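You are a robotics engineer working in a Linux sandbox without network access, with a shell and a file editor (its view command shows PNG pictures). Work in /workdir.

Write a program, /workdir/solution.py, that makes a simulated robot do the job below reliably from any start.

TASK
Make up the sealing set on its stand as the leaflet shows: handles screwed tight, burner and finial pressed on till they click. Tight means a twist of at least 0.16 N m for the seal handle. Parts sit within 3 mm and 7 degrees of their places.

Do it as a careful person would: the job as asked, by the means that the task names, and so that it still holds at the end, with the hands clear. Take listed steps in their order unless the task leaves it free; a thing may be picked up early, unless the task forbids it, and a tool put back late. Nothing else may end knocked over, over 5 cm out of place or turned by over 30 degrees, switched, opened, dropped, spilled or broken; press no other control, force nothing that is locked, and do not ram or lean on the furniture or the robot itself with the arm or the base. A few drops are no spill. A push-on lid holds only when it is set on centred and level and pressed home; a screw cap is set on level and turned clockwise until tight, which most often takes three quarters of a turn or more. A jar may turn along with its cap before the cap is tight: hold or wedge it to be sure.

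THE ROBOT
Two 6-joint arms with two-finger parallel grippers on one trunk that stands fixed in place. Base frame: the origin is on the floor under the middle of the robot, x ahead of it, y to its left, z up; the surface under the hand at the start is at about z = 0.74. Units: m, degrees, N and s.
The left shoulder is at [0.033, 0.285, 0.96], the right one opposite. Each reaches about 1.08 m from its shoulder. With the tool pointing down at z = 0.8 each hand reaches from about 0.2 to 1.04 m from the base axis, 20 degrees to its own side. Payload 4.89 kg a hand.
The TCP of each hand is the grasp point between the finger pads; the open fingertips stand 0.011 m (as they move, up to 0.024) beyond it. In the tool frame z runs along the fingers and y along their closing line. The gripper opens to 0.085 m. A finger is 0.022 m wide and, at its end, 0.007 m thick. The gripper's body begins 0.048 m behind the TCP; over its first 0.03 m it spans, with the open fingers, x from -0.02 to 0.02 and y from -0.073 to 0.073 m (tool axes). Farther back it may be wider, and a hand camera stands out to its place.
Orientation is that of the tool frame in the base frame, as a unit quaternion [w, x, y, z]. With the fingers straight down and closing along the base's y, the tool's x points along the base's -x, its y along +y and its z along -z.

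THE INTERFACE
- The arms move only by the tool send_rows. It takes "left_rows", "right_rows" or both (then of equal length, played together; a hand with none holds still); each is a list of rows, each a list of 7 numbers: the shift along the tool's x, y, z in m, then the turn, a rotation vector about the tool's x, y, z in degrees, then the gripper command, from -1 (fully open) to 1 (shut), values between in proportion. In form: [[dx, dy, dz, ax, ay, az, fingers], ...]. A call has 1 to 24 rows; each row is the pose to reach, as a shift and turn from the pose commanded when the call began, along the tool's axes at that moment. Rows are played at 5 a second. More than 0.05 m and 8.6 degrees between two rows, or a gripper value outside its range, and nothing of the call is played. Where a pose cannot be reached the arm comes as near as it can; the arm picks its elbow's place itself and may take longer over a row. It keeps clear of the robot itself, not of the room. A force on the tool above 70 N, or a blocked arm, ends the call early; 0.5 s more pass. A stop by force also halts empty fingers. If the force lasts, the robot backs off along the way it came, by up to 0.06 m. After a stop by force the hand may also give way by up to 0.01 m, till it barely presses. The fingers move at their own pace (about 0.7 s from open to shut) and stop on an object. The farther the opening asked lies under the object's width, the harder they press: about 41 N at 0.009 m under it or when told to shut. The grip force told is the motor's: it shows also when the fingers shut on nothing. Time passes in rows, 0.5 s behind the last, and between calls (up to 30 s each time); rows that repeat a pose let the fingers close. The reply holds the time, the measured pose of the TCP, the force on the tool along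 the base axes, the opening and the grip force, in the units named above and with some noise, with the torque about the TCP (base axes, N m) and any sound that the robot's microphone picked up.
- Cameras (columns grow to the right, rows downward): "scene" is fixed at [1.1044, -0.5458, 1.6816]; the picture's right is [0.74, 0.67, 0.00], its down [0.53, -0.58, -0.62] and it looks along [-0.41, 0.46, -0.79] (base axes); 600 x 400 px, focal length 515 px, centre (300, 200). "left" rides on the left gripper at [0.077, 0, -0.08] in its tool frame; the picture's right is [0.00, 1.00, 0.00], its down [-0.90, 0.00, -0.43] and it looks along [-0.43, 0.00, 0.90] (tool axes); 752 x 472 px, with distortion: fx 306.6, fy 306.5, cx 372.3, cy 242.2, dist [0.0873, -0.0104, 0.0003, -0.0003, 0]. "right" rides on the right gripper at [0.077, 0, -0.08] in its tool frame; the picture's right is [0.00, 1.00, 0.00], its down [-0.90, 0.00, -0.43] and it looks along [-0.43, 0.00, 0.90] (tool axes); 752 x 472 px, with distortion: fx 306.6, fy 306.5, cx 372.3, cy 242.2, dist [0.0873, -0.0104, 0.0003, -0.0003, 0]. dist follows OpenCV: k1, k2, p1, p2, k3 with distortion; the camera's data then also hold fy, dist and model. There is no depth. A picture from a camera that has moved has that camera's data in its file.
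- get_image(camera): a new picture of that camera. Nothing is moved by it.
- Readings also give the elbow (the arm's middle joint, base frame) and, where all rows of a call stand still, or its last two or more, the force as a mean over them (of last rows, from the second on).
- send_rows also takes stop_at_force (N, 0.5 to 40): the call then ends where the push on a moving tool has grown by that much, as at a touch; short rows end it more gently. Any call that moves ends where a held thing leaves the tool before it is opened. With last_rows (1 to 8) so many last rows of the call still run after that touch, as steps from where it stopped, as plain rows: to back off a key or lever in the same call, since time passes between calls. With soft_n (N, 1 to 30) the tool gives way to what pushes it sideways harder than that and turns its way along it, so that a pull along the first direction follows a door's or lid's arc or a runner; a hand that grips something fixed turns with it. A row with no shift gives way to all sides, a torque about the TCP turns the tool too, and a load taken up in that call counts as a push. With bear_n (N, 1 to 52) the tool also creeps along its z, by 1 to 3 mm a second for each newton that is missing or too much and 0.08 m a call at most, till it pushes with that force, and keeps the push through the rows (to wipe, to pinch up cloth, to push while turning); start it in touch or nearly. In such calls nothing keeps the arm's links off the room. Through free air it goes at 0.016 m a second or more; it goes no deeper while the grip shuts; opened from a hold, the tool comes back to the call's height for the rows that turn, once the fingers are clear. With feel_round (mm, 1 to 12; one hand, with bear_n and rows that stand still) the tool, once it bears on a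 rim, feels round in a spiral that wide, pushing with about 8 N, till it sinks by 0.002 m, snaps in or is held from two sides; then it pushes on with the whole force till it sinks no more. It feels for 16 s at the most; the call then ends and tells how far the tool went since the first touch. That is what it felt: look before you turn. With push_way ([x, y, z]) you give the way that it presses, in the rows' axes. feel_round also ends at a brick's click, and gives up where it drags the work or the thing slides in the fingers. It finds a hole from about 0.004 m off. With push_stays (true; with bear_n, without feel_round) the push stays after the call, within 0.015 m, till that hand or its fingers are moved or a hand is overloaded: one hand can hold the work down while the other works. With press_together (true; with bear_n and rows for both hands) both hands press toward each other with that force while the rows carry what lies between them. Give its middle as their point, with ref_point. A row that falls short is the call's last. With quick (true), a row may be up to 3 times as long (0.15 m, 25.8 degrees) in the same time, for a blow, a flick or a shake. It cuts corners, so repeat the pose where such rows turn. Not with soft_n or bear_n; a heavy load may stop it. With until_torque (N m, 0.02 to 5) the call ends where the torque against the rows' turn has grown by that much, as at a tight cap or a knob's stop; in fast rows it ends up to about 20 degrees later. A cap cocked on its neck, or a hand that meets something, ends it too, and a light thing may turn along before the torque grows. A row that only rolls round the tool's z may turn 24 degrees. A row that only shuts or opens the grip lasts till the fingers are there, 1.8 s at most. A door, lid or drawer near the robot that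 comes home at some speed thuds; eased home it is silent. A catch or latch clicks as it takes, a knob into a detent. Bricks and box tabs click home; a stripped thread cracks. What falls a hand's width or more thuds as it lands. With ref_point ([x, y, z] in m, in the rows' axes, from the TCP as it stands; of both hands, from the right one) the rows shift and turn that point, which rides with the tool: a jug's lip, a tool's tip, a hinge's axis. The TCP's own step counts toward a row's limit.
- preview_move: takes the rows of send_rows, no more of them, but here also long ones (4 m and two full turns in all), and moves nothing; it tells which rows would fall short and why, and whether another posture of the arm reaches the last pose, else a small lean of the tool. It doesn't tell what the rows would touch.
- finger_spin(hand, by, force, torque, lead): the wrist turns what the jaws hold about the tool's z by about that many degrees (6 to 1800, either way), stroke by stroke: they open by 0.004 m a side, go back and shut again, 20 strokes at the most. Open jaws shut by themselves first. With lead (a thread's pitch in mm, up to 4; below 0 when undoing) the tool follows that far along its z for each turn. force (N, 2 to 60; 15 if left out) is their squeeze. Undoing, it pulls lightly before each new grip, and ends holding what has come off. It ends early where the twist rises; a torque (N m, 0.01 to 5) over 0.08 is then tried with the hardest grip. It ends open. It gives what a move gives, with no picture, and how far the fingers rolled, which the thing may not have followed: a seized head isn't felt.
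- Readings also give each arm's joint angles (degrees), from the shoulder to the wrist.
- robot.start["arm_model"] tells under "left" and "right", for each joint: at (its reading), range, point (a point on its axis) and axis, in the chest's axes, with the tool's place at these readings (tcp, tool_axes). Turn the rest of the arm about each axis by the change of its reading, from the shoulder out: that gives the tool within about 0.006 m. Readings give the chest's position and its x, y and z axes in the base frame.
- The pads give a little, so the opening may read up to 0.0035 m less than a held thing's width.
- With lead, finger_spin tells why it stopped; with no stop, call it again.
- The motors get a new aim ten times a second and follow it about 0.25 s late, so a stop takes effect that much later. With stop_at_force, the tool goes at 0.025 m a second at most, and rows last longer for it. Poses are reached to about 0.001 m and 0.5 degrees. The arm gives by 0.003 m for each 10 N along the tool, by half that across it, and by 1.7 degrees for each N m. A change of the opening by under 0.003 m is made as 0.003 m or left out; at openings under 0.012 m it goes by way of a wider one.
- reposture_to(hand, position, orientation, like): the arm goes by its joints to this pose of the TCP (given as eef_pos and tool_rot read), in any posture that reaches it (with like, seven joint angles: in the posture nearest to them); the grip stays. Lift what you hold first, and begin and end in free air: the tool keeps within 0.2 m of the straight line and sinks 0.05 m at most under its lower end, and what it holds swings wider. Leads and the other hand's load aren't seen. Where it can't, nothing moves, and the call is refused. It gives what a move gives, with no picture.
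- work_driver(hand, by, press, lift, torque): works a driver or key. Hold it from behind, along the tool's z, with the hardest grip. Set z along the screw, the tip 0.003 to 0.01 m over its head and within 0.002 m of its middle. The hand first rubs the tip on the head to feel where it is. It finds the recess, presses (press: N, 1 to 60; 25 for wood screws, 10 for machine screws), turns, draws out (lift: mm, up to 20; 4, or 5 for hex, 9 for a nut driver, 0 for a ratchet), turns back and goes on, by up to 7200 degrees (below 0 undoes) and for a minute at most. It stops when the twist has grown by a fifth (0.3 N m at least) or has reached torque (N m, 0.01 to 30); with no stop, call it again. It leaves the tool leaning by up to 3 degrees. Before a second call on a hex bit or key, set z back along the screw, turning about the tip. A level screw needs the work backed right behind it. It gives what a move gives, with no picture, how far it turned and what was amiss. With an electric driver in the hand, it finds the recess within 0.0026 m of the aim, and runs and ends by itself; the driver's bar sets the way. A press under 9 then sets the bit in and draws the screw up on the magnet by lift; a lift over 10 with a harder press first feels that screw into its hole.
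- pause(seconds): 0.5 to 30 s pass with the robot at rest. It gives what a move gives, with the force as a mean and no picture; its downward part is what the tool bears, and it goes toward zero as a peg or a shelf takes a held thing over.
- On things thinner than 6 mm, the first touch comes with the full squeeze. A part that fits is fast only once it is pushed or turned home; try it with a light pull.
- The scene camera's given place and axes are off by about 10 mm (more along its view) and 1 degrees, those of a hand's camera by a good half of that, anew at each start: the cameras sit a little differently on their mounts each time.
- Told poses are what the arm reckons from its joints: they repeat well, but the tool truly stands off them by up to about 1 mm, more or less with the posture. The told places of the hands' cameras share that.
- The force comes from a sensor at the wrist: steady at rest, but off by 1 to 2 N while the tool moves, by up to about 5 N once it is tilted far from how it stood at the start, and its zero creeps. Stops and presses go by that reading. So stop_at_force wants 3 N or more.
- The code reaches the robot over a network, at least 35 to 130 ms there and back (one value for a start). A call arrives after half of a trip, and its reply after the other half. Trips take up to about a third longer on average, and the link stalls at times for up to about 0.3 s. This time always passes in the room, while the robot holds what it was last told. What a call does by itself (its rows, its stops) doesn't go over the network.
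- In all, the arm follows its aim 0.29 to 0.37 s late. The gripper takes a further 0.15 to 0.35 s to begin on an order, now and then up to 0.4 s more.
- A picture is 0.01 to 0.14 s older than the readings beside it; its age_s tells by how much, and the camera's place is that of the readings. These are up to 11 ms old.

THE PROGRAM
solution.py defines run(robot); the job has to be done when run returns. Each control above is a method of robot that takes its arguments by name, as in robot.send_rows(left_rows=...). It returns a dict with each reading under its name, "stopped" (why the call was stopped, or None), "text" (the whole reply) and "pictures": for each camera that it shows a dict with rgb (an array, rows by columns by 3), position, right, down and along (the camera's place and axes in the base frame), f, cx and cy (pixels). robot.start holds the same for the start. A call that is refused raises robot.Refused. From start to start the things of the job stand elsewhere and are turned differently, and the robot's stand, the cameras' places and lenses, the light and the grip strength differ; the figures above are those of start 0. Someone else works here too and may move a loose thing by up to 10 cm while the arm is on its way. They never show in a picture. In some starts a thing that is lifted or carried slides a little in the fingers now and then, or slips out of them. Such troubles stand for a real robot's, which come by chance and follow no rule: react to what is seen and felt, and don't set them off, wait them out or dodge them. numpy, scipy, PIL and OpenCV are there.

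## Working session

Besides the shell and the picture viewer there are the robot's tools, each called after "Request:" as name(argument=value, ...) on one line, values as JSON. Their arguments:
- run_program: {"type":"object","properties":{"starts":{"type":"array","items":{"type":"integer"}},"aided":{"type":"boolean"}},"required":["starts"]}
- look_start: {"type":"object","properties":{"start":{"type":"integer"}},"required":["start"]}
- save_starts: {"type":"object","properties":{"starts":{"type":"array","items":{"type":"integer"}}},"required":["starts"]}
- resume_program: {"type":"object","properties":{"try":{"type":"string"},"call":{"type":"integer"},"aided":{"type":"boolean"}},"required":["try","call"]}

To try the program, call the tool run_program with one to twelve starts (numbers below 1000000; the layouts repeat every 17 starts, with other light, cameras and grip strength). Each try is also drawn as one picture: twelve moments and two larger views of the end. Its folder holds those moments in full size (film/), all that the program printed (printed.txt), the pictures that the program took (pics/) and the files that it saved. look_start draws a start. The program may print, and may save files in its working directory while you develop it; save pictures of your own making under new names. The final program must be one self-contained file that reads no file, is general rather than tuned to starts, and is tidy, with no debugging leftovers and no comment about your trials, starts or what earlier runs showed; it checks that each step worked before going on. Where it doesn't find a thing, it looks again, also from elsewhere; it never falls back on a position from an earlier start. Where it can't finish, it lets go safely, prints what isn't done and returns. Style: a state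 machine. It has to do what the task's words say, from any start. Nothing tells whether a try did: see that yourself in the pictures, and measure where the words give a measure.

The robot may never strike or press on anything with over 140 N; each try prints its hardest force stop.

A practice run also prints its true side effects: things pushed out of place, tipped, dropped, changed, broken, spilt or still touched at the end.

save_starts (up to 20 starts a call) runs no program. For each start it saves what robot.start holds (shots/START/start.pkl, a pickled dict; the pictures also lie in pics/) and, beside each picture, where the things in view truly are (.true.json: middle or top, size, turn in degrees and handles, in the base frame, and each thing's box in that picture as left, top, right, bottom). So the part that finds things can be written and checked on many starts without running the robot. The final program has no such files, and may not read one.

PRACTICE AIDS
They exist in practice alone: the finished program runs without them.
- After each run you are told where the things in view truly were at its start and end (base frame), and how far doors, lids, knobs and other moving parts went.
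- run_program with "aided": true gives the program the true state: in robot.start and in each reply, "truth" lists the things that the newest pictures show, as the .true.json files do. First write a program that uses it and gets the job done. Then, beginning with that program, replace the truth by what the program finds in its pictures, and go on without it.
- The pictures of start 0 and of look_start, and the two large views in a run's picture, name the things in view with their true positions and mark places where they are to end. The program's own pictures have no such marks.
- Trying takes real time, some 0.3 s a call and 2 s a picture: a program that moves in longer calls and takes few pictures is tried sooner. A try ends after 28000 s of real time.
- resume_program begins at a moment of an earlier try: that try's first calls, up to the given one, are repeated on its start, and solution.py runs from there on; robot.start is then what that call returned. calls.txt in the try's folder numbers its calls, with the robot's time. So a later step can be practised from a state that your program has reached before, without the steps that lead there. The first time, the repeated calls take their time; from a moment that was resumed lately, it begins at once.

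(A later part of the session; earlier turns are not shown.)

```bash
cd /workdir && ls -la . src dev && wc -l src/*.py
```

```text
.:
total 136
drwxr-xr-x  8 agent agent  4096 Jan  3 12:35 .
drwxr-xr-x 22 root  root   4096 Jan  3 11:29 ..
drwxr-xr-x  4 agent agent  4096 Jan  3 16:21 dev
drwxr-xr-x  2 agent agent  4096 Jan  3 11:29 pics
drwxr-xr-x 40 agent agent  4096 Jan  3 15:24 runs
drwxr-xr-x 27 agent agent  4096 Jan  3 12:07 shots
-rw-r--r--  1 agent agent 96946 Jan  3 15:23 solution.py
drwxr-xr-x  2 agent agent  4096 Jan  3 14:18 src
drwxr-xr-x  3 agent agent  4096 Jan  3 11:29 start0

dev:
total 364
drwxr-xr-x 4 agent agent  4096 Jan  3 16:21 .
drwxr-xr-x 8 agent agent  4096 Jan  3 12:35 ..
drwxr-xr-x 2 agent agent  4096 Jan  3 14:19 __pycache__
-rw-r--r-- 1 agent agent 91704 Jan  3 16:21 _all.py
-rw-r--r-- 1 agent agent  1111 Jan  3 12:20 ba.py
-rwxr-xr-x 1 agent agent   289 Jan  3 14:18 build.sh
-rw-r--r-- 1 agent agent  4045 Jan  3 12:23 cal.pkl
-rw-r--r-- 1 agent agent 11131 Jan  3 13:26 cal2.pkl
-rw-r--r-- 1 agent agent   663 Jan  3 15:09 ck.py
-rw-r--r-- 1 agent agent   953 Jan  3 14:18 ckpt.py
-rw-r--r-- 1 agent agent     3 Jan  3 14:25 conf.json
-rw-r--r-- 1 agent agent   650 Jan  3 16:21 ds_held.py
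-rw-r--r-- 1 agent agent   564 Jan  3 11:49 e1.py
-rw-r--r-- 1 agent agent  1178 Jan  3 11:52 e2.py
-rw-r--r-- 1 agent agent  1527 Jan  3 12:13 e3.py
-rw-r--r-- 1 agent agent  2428 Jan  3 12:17 e4.py
-rw-r--r-- 1 agent agent   463 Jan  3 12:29 e5.py
-rw-r--r-- 1 agent agent  3443 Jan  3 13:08 e6.py
-rw-r--r-- 1 agent agent   833 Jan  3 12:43 e7.py
-rw-r--r-- 1 agent agent   471 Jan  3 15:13 ed.py
-rw-r--r-- 1 agent agent   302 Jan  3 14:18 fake.py
-rw-r--r-- 1 agent agent   956 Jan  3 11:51 geo.py
-rw-r--r-- 1 agent agent  3836 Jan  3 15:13 hook.py
drwxr-xr-x 2 agent agent  4096 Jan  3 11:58 img
-rw-r--r-- 1 agent agent   703 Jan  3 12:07 kin.py
-rwxr-xr-x 1 agent agent   531 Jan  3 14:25 lg.sh
-rw-r--r-- 1 agent agent  1979 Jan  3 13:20 lib.py
-rw-r--r-- 1 agent agent   520 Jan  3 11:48 m1.py
-rw-r--r-- 1 agent agent  1406 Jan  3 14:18 rec.py
-rw-r--r-- 1 agent agent  4493 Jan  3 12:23 shapeopt.py
-rw-r--r-- 1 agent agent  4016 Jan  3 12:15 standfit.py
-rw-r--r-- 1 agent agent  1688 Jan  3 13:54 t1.py
-rw-r--r-- 1 agent agent   494 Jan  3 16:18 t2.py
-rw-r--r-- 1 agent agent   953 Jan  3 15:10 t3.py
-rw-r--r-- 1 agent agent  2024 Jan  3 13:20 t_cal.py
-rw-r--r-- 1 agent agent  2617 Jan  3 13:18 t_col.py
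-rw-r--r-- 1 agent agent  2017 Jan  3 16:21 t_held.py
-rw-r--r-- 1 agent agent   683 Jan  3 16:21 t_held2.py
-rw-r--r-- 1 agent agent   797 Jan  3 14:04 t_lie.py
-rw-r--r-- 1 agent agent   445 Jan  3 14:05 t_lie2.py
-rw-r--r-- 1 agent agent   891 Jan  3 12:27 t_m1.py
-rw-r--r-- 1 agent agent   387 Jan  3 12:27 t_m2.py
-rw-r--r-- 1 agent agent   867 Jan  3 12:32 t_m3.py
-rw-r--r-- 1 agent agent   822 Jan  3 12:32 t_m4.py
-rw-r--r-- 1 agent agent   774 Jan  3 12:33 t_m5.py
-rw-r--r-- 1 agent agent  1839 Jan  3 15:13 t_plan.py
-rw-r--r-- 1 agent agent  1024 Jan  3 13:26 t_search.py
-rw-r--r-- 1 agent agent  1293 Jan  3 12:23 t_shape.py
-rw-r--r-- 1 agent agent   912 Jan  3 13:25 t_tray.py
-rw-r--r-- 1 agent agent   957 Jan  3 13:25 t_tray2.py
-rw-r--r-- 1 agent agent  1120 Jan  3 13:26 t_tray3.py
-rw-r--r-- 1 agent agent  1508 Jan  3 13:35 t_world.py
-rw-r--r-- 1 agent agent   877 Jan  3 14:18 vs.py
-rw-r--r-- 1 agent agent 45471 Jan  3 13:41 worlds.pkl
-rw-r--r-- 1 agent agent  2724 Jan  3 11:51 xlib.py

src:
total 116
drwxr-xr-x 2 agent agent  4096 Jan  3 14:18 .
drwxr-xr-x 8 agent agent  4096 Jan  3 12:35 ..
-rw-r--r-- 1 agent agent 12817 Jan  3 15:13 a_head.py
-rw-r--r-- 1 agent agent  4789 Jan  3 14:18 b_shapes.py
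-rw-r--r-- 1 agent agent 22269 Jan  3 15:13 c_view.py
-rw-r--r-- 1 agent agent  8501 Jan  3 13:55 d_arm.py
-rw-r--r-- 1 agent agent 10320 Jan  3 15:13 e_world.py
-rw-r--r-- 1 agent agent 11820 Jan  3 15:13 f_plan.py
-rw-r--r-- 1 agent agent 21188 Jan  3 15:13 g_job.py
  307 src/a_head.py
   91 src/b_shapes.py
  438 src/c_view.py
  183 src/d_arm.py
  206 src/e_world.py
  242 src/f_plan.py
  474 src/g_job.py
 1941 total
```

```bash
cd /workdir && cat src/a_head.py src/b_shapes.py
```

```text
"""Makes up the sealing set on its stand, in the order of the leaflet.

Every thing on the table has a 3D model that is fitted to the edges in the hand cameras' pictures. The cameras are
calibrated on the stand. A state machine takes the parts one by one: find, grasp, carry, insert, fasten, check.
"""
import itertools
from collections import Counter
from dataclasses import dataclass
from enum import Enum, auto
from functools import cache, cached_property

import cv2
import numpy as np
from scipy.optimize import least_squares
from scipy.spatial import cKDTree
from scipy.spatial.transform import Rotation

MM = 0.001
X, Y, Z = np.eye(3)
TABLE_Z = 0.74
STAND_HEIGHT = 28 * MM
TRAY_FLOOR = 5 * MM


# ---------------------------------------------------------------- geometry

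def turn(axis, degrees):
    return cv2.Rodrigues(np.radians(np.multiply(axis, degrees)))[0]


def cross(a, b):
    return np.array([a[1] * b[2] - a[2] * b[1], a[2] * b[0] - a[0] * b[2], a[0] * b[1] - a[1] * b[0]])


def unit(v):
    return v / np.maximum(np.linalg.norm(v, axis=-1, keepdims=True), 1e-12)


def length(v):
    return float(np.linalg.norm(v))


def bearing(v):
    return float(np.degrees(np.arctan2(v[1], v[0])))


def angle_between(a, b):
    return float(np.degrees(np.arctan2(length(cross(a, b)), a @ b)))


def swing(a, b):
    """The shortest rotation that takes direction a to direction b."""
    return turn(unit(cross(a, b)), angle_between(a, b))


def wrap(degrees, period=360):
    return (degrees + period / 2) % period - period / 2


class Pose:
    def __init__(self, p=(0, 0, 0), R=np.eye(3)):
        self.p, self.R = np.array(p, float), np.array(R, float)

    def __matmul__(self, other):
        return Pose(self.out(other.p), self.R @ other.R)

    def inverse(self):
        return Pose(-self.p @ self.R, self.R.T)

    def out(self, points):
        return np.asarray(points) @ self.R.T + self.p

    def into(self, points):
        return (np.asarray(points) - self.p) @ self.R

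    def shifted(self, by):
        return Pose(self.p + by, self.R)

    def raised(self, height):
        """This pose, lifted to the height if it is lower."""
        return self.shifted(Z * max(height - self.p[2], 0))

    def turned(self, R, about):
        return Pose(about + R @ (self.p - about), R @ self.R)

    def is_near(self, other):
        return length(self.p - other.p) < 15 * MM and (self.R * other.R).sum() > 2.6


def flat_pose(x, y, z, yaw=0.0):
    return Pose((x, y, z), turn(Z, yaw))


def grid_of(centre, radius, step):
    """Points of a level grid within a circle."""
    count = int(radius / step)
    points = np.stack(np.meshgrid(*[np.arange(-count, count + 1) * step] * 2, [0]), axis=-1).reshape(-1, 3)
    return centre + points[np.linalg.norm(points, axis=1) <= radius]


def line(a, b, step, margin=0.0):
    """Points along a straight edge, with its direction."""
    a, b = np.array(a, float), np.array(b, float)
    count = max(int(length(b - a) * (1 - 2 * margin) / step), 1)
    share = margin + (1 - 2 * margin) * (np.arange(count) + 0.5) / count
    return a + share[:, None] * (b - a), np.tile(unit(b - a), (count, 1))


def circle(centre, radius, step):
    angles = np.linspace(0, 2 * np.pi, max(int(2 * np.pi * radius / step), 10), endpoint=False)
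    outward = np.c_[np.cos(angles), np.sin(angles), 0 * angles]
    return np.add(centre, radius * outward), np.cross(Z, outward)


class Box:
    def __init__(self, x, y, z):
        """Spans along the three axes, in mm."""
        self.low, self.high = np.sort([x, y, z], axis=1).T * MM
        self.corners = np.array(list(itertools.product(*zip(self.low, self.high))))

    def distance(self, points):
        beyond = np.maximum(self.low - points, points - self.high)
        return np.linalg.norm(np.maximum(beyond, 0), axis=-1) + np.minimum(beyond.max(axis=-1), 0)

    def contains(self, points, margin):
        return ((points > self.low - margin) & (points < self.high + margin)).all(axis=-1)

    def edges(self, eye, step):
        seen = [eye < self.low, eye > self.high]
        found = []
        for along, i, j in itertools.product(range(3), (0, 1), (0, 1)):
            u, v = (along + 1) % 3, (along + 2) % 3
            if seen[i][u] or seen[j][v]:
                a, b = self.low.copy(), self.high.copy()
                a[u] = b[u] = (self.low, self.high)[i][u]
                a[v] = b[v] = (self.low, self.high)[j][v]
                found.append(line(a, b, step, 0.06))
        return found

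    def hulls(self):
        return [self.corners]

    def skin(self, step):
        """Points on the surface, closer together along the edges than on the faces."""
        found = []
        for gap, faces in ((step, 2), (3 * step, 1)):
            grid = [np.linspace(a, b, int(np.ceil((b - a) / gap)) + 1) for a, b in zip(self.low, self.high)]
            points = np.stack(np.meshgrid(*grid), axis=-1).reshape(-1, 3)
            found.append(points[((points == self.low) | (points == self.high)).sum(axis=1) >= faces])
        return np.vstack(found)


class Lathe:
    def __init__(self, *profile, at=(0, 0)):
        """A solid of revolution from (radius, height) pairs in mm, bottom to top."""
        self.radii, self.heights = np.array(profile, float).T * MM
        self.centre = np.array([*at, 0.0]) * MM
        self.outline = np.c_[np.r_[0, self.radii, 0], np.r_[self.heights[0], self.heights, self.heights[-1]]]
        self.normals = unit(np.diff(self.outline, axis=0)[:, ::-1] * [1, -1])
        reach = self.radii.max()
        self.low = self.centre + [-reach, -reach, self.heights[0]]
        self.high = self.centre + [reach, reach, self.heights[-1]]

    def distance(self, points):
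        local = points - self.centre
        section = np.stack([np.hypot(local[..., 0], local[..., 1]), local[..., 2]], axis=-1)[..., None, :]
        start, side = self.outline[:-1], np.diff(self.outline, axis=0)
        share = np.clip(((section - start) * side).sum(axis=-1) / (side ** 2).sum(axis=-1), 0, 1)
        gap = np.linalg.norm(section - start - share[..., None] * side, axis=-1).min(axis=-1)
        return np.where(self.contains(points, 0), -gap, gap)

    def contains(self, points, margin):
        local = points - self.centre
        height = local[..., 2]
        return ((height > self.heights[0] - margin) & (height < self.heights[-1] + margin)
                & (np.hypot(local[..., 0], local[..., 1]) < np.interp(height, self.heights, self.radii) + margin))

    def edges(self, eye, step):
        eye = eye - self.centre
        found = []
        for k, (radius, height) in enumerate(zip(self.radii, self.heights)):
            below, above = self.normals[k], self.normals[k + 1]
            if below[0] * above[1] - below[1] * above[0] > 0:
                points, tangents = circle([0, 0, height], radius, step)
                sight = np.c_[points[:, :2] @ eye[:2] / radius - radius, eye[2] - points[:, 2]]
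                low_seen, high_seen = sight @ below > 0, sight @ above > 0
                keep = low_seen | high_seen if below @ above < 0.55 else low_seen != high_seen
                found.append((points[keep] + self.centre, tangents[keep]))
        for (r0, z0), (r1, z1), normal in zip(self.outline[1:-2], self.outline[2:-1], self.normals[1:-1]):
            spread = (normal[0] * r0 - normal[1] * (eye[2] - z0)) / max(normal[0] * length(eye[:2]), 1e-9)
            if abs(spread) < 1 and z1 - z0 > step / 2:
                for side in (-1, 1):
                    angle = np.arctan2(eye[1], eye[0]) + side * np.arccos(spread)
                    outward = np.array([np.cos(angle), np.sin(angle), 0])
                    found.append(line(self.centre + r0 * outward + z0 * Z, self.centre + r1 * outward + z1 * Z, step))
        return found

    def hulls(self):
        rings = [circle(self.centre + z * Z, r, r / 3)[0] for r, z in zip(self.radii, self.heights)]
        return [np.vstack(pair) for pair in zip(rings, rings[1:])]

    def skin(self, step):
        heights = np.unique(np.r_[self.heights, np.arange(self.heights[0], self.heights[-1], step)])
        rings = [(np.interp(z, self.heights, self.radii), z) for z in heights]
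        rings += [(r, self.heights[end]) for end in (0, -1) for r in np.arange(step, self.radii[end], 2 * step)]
        return np.vstack([circle(self.centre + z * Z, r, step)[0] for r, z in rings])


class Shape:
    """Pieces that make up a thing, and rims: edges drawn anticlockwise about their darker side."""

    def __init__(self, *pieces, rims=(), step=1.5 * MM, outlined=True):
        self.pieces, self.rims, self.step, self.outlined = pieces, list(rims), step, outlined
        self.low = np.min([piece.low for piece in pieces], axis=0)
        self.high = np.max([piece.high for piece in pieces], axis=0)
        self.middle = (self.low + self.high) / 2
        self.height = self.high[2]
        self.size = length(self.high - self.middle)
        self.skin = np.vstack([piece.skin(2.5 * MM) for piece in pieces])


class Part(Shape):
    """A loose part of the set, standing on z = 0. grips are the stretches of its axis where it can be held, as
    (from, to, width, cost); work is the fingertips' height and the width with which it is screwed or pressed on;
    tilts are the angles at which it can come to rest."""

    def __init__(self, material, *pieces, grips, work=None, tilts=(0, 90), square=False, reversible=False, **look):
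        super().__init__(*pieces, **look)
        self.material, self.grips, self.work, self.tilts = material, grips, work, tilts
        self.square, self.reversible = square, reversible


def round_rim(x, y, z, radius, step=1.5, facing=1):
    points, tangents = circle(np.array([x, y, z]) * MM, radius * MM, step * MM)
    return points, facing * tangents, facing


def square_rim(x, y, z, half_x, half_y, step=2.0, dark_inside=True):
    corners = np.array([[x + i * half_x, y + j * half_y, z] for i, j in ((-1, -1), (1, -1), (1, 1), (-1, 1))]) * MM
    corners = corners if dark_inside else corners[::-1]
    sides = [line(a, b, step * MM, min(0.15, 2 * MM / length(b - a))) for a, b in zip(corners, np.roll(corners, -1, 0))]
    return *(np.vstack(each) for each in zip(*sides)), 1


def bore(radius, z=0):
    """The rim of a bore in a part's underside (z = 0) or top."""
    return round_rim(0, 0, z, radius, 1, facing=1 if z else -1)


class Thing:
    def __init__(self, kind, pose):
        self.kind, self.pose, self.shape = kind, pose, SHAPES[kind]

    @property
    def middle(self):
        return self.pose.out(self.shape.middle)

    @property
    def axis(self):
        return self.pose.R[:, 2]

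    def at(self, pose):
        return Thing(self.kind, pose)

    def is_near(self, other):
        return length(self.middle - other.middle) < 4 * MM and angle_between(self.axis, other.axis) < 25

    def distance(self, points):
        local = self.pose.into(points)
        return np.min([piece.distance(local) for piece in self.shape.pieces], axis=0)

    @property
    def skin(self):
        return self.pose.out(self.shape.skin)

    @property
    def inside(self):
        return self.pose.out(self.shape.skin[::7] * 0.7 + self.shape.middle * 0.3)

    @property
    def tilt(self):
        return angle_between(self.axis, Z)

    def edges(self, eye):
        """Points and directions of the edges that face the eye, and which of them are rims."""
        shape, eye = self.shape, self.pose.into(eye)
        outline = [e for piece in shape.pieces for e in piece.edges(eye, shape.step)] if shape.outlined else []
        rims = [(points, tangents) for points, tangents, facing in shape.rims
                if facing * unit(eye - points[0])[2] > 0.25]
        points, tangents = (np.vstack(each) for each in zip((np.zeros((0, 3)),) * 2, *outline, *rims))
        is_rim = np.arange(len(points)) >= sum(len(edge[0]) for edge in outline)
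        return self.pose.out(points), tangents @ self.pose.R.T, is_rim

    def hides(self, points, eye, margin):
        """Which of the points lie behind this thing, seen from the eye."""
        hidden = np.zeros(len(points), bool)
        start = self.pose.into(points)
        sight = unit(self.pose.into(eye) - start) + 1e-12
        for piece in self.shape.pieces:
            a, b = (piece.low - margin - start) / sight, (piece.high + margin - start) / sight
            enter, leave = np.maximum(np.minimum(a, b).max(axis=1), 0), np.maximum(a, b).min(axis=1)
            hit = leave > enter
            if isinstance(piece, Lathe) and hit.any():
                way = enter[hit, None] + (leave - enter)[hit, None] * np.linspace(0, 1, 30)
                hit[hit] = piece.contains(start[hit, None] + way[..., None] * sight[hit, None], margin).any(axis=1)
            hidden |= hit
        return hidden


# ---------------------------------------------------------------- the things (mm)

SOCKETS = [(-98, 45), (-36, 45), (26, 45)]
WELL = (94, 43)
BATON_HOLES = [(-100, -50), (-58, -50), (-16, -50), (26, -50)]
SPINDLE = (88, -42)
LEAFLET_LEAN = 30
TRAYS = {'left': 'lamp tray', 'right': 'seal tray'}
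FLOORS = {'lamp tray': TRAY_FLOOR, 'seal tray': TRAY_FLOOR, 'stand': STAND_HEIGHT}


def tray(half_x, half_y, *fittings):
    walls = [Box((-half_x, half_x), (side * half_y, side * (half_y - 4)), (5, 13)) for side in (-1, 1)]
    walls += [Box((side * half_x, side * (half_x - 4)), (-half_y, half_y), (5, 13)) for side in (-1, 1)]
    return Shape(*walls, *fittings, outlined=False,
                 rims=[square_rim(0, 0, 13, half_x - 4.2, half_y - 4.2, 6),
                       square_rim(0, 0, 13, half_x - 0.3, half_y - 0.3, 6, dark_inside=False)])


def spool(colour):
    return Part(colour, Lathe((21.3, 0), (21.3, 17)), rims=[bore(4.2), bore(4.2, 17)],
                grips=[(0, 17, 42, 0)], reversible=True)


def baton(colour):
    return Part(colour, Box((-5.9, 5.9), (-5.9, 5.9), (0, 90)), step=2 * MM,
                grips=[(35, 90, 12, 0)], square=True, reversible=True)


SHAPES = {
    'stand': Shape(Box((-130, 130), (-85, 85), (0, 28)), Lathe((3.5, 28), (3.5, 74), at=SPINDLE), outlined=False,
                   rims=[square_rim(0, 0, 28, 130, 85, 6, dark_inside=False), round_rim(*WELL, 28, 22.6, 2.5),
                         *(square_rim(x, y, 28, 13.5, 13.5, 2.5) for x, y in SOCKETS),
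                         *(square_rim(x, y, 28, 6.6, 6.6) for x, y in BATON_HOLES)]),
    'lamp tray': tray(120, 105, Box((-97.5, -68.5), (-85, 85), (5, 19))),
    'seal tray': tray(110, 100, *(Lathe((3, 5), (3, 17), at=(-68, y)) for y in (-60, 0, 60))),
    'leaflet': Shape(Box((-213, 213), (0, 300), (-3, 0)), outlined=False,
                     rims=[square_rim(0, 150, 0, 213, 150, 8, dark_inside=False)]),
    'die': Part('brass', Box((-12.7, 12.7), (-12.7, 12.7), (0, 26)), Lathe((3.8, 26), (3.8, 48), (3.2, 49)),
                grips=[(0, 26, 26, 0), (27, 48, 7.6, 4)], square=True),
    'ferrule': Part('steel', Lathe((10.45, 0), (10.45, 12)), rims=[bore(4.2), bore(4.2, 12)],
                    grips=[(0, 12, 21, 0)], reversible=True),
    'handle': Part('dark wood', Lathe((10, 0), (9.9, 16.5), (7.3, 26.6), (13.45, 39.6), (13.5, 61.5), (6.9, 68)),
                   grips=[(40, 61, 27.7, 0), (0, 16, 20, 3)], work=(45, 27.7), tilts=(0, 86, 180)),
    'lamp': Part('copper', Lathe((21.5, 0), (21.5, 33.4), (7.4, 40), (7.4, 48.5)),
                 grips=[(0, 33, 43.7, 0), (40, 48.5, 15, 3)]),
    'burner': Part('brass', Lathe((12.5, 0), (12.5, 14.2), (5.8, 14.3), (5.8, 21.7), (2.3, 23.7), (2.3, 28.4)),
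                   rims=[bore(7.6)], grips=[(0, 14, 26, 0), (14.5, 22, 12, 1)], work=(15.5, 12), tilts=(0, 90, 125)),
    'snuffer': Part('steel', Lathe((9.3, 0), (9.3, 21.6), (5.6, 24.7), (1, 26)), rims=[bore(6.6)],
                    grips=[(0, 21.5, 18.8, 0)], tilts=(0, 90, 180)),
    'green spool': spool('green'),
    'red spool': spool('red'),
    'finial': Part('brass', Lathe((8.7, 0), (8.7, 15.5), (5.2, 17.3), (1, 18)), rims=[bore(3.8)],
                   grips=[(0, 15, 17.6, 0)], work=(21, 0), tilts=(0, 90, 180)),
    'red baton': baton('red'),
    'green baton': baton('green'),
    'blue baton': baton('blue'),
}


@dataclass
class Step:
    """A part's place on the stand: its axis, and the height of its underside where it first meets the opening or pin
    (entry), where it comes to rest when set on, and where it is home. on is the step of the part that carries it;
    part is the part once it is set on."""
    name: str
    kind: str
    place: tuple
    entry: float
    rest: float
    home: float
    on: object = None
    part: Thing = None
    done: bool = False


def leaflet_steps():
    dies = [Step(f'die {k}', 'die', place, 28, 14, 14) for k, place in enumerate(SOCKETS, 1)]
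    ferrules = [Step(f'ferrule {k}', 'ferrule', die.place, 63, 40, 40, die) for k, die in enumerate(dies, 1)]
    handles = [Step(f'handle {k}', 'handle', die.place, 63, 59.5, 52, die) for k, die in enumerate(dies, 1)]
    lamp = Step('lamp', 'lamp', WELL, 28, 14, 14)
    burner = Step('burner', 'burner', WELL, 63, 56, 54, lamp)
    colours = ('red', 'red', 'green', 'blue')
    return [*dies, *ferrules, *handles, lamp, burner, Step('snuffer', 'snuffer', WELL, 82, 68, 68, burner),
            Step('green spool', 'green spool', SPINDLE, 74, 28, 28),
            Step('red spool', 'red spool', SPINDLE, 74, 45, 45),
            Step('finial', 'finial', SPINDLE, 74, 66, 64.5),
            *(Step(f'baton {k} ({colour})', f'{colour} baton', place, 28, 14, 14)
              for k, (colour, place) in enumerate(zip(colours, BATON_HOLES), 1))]
```

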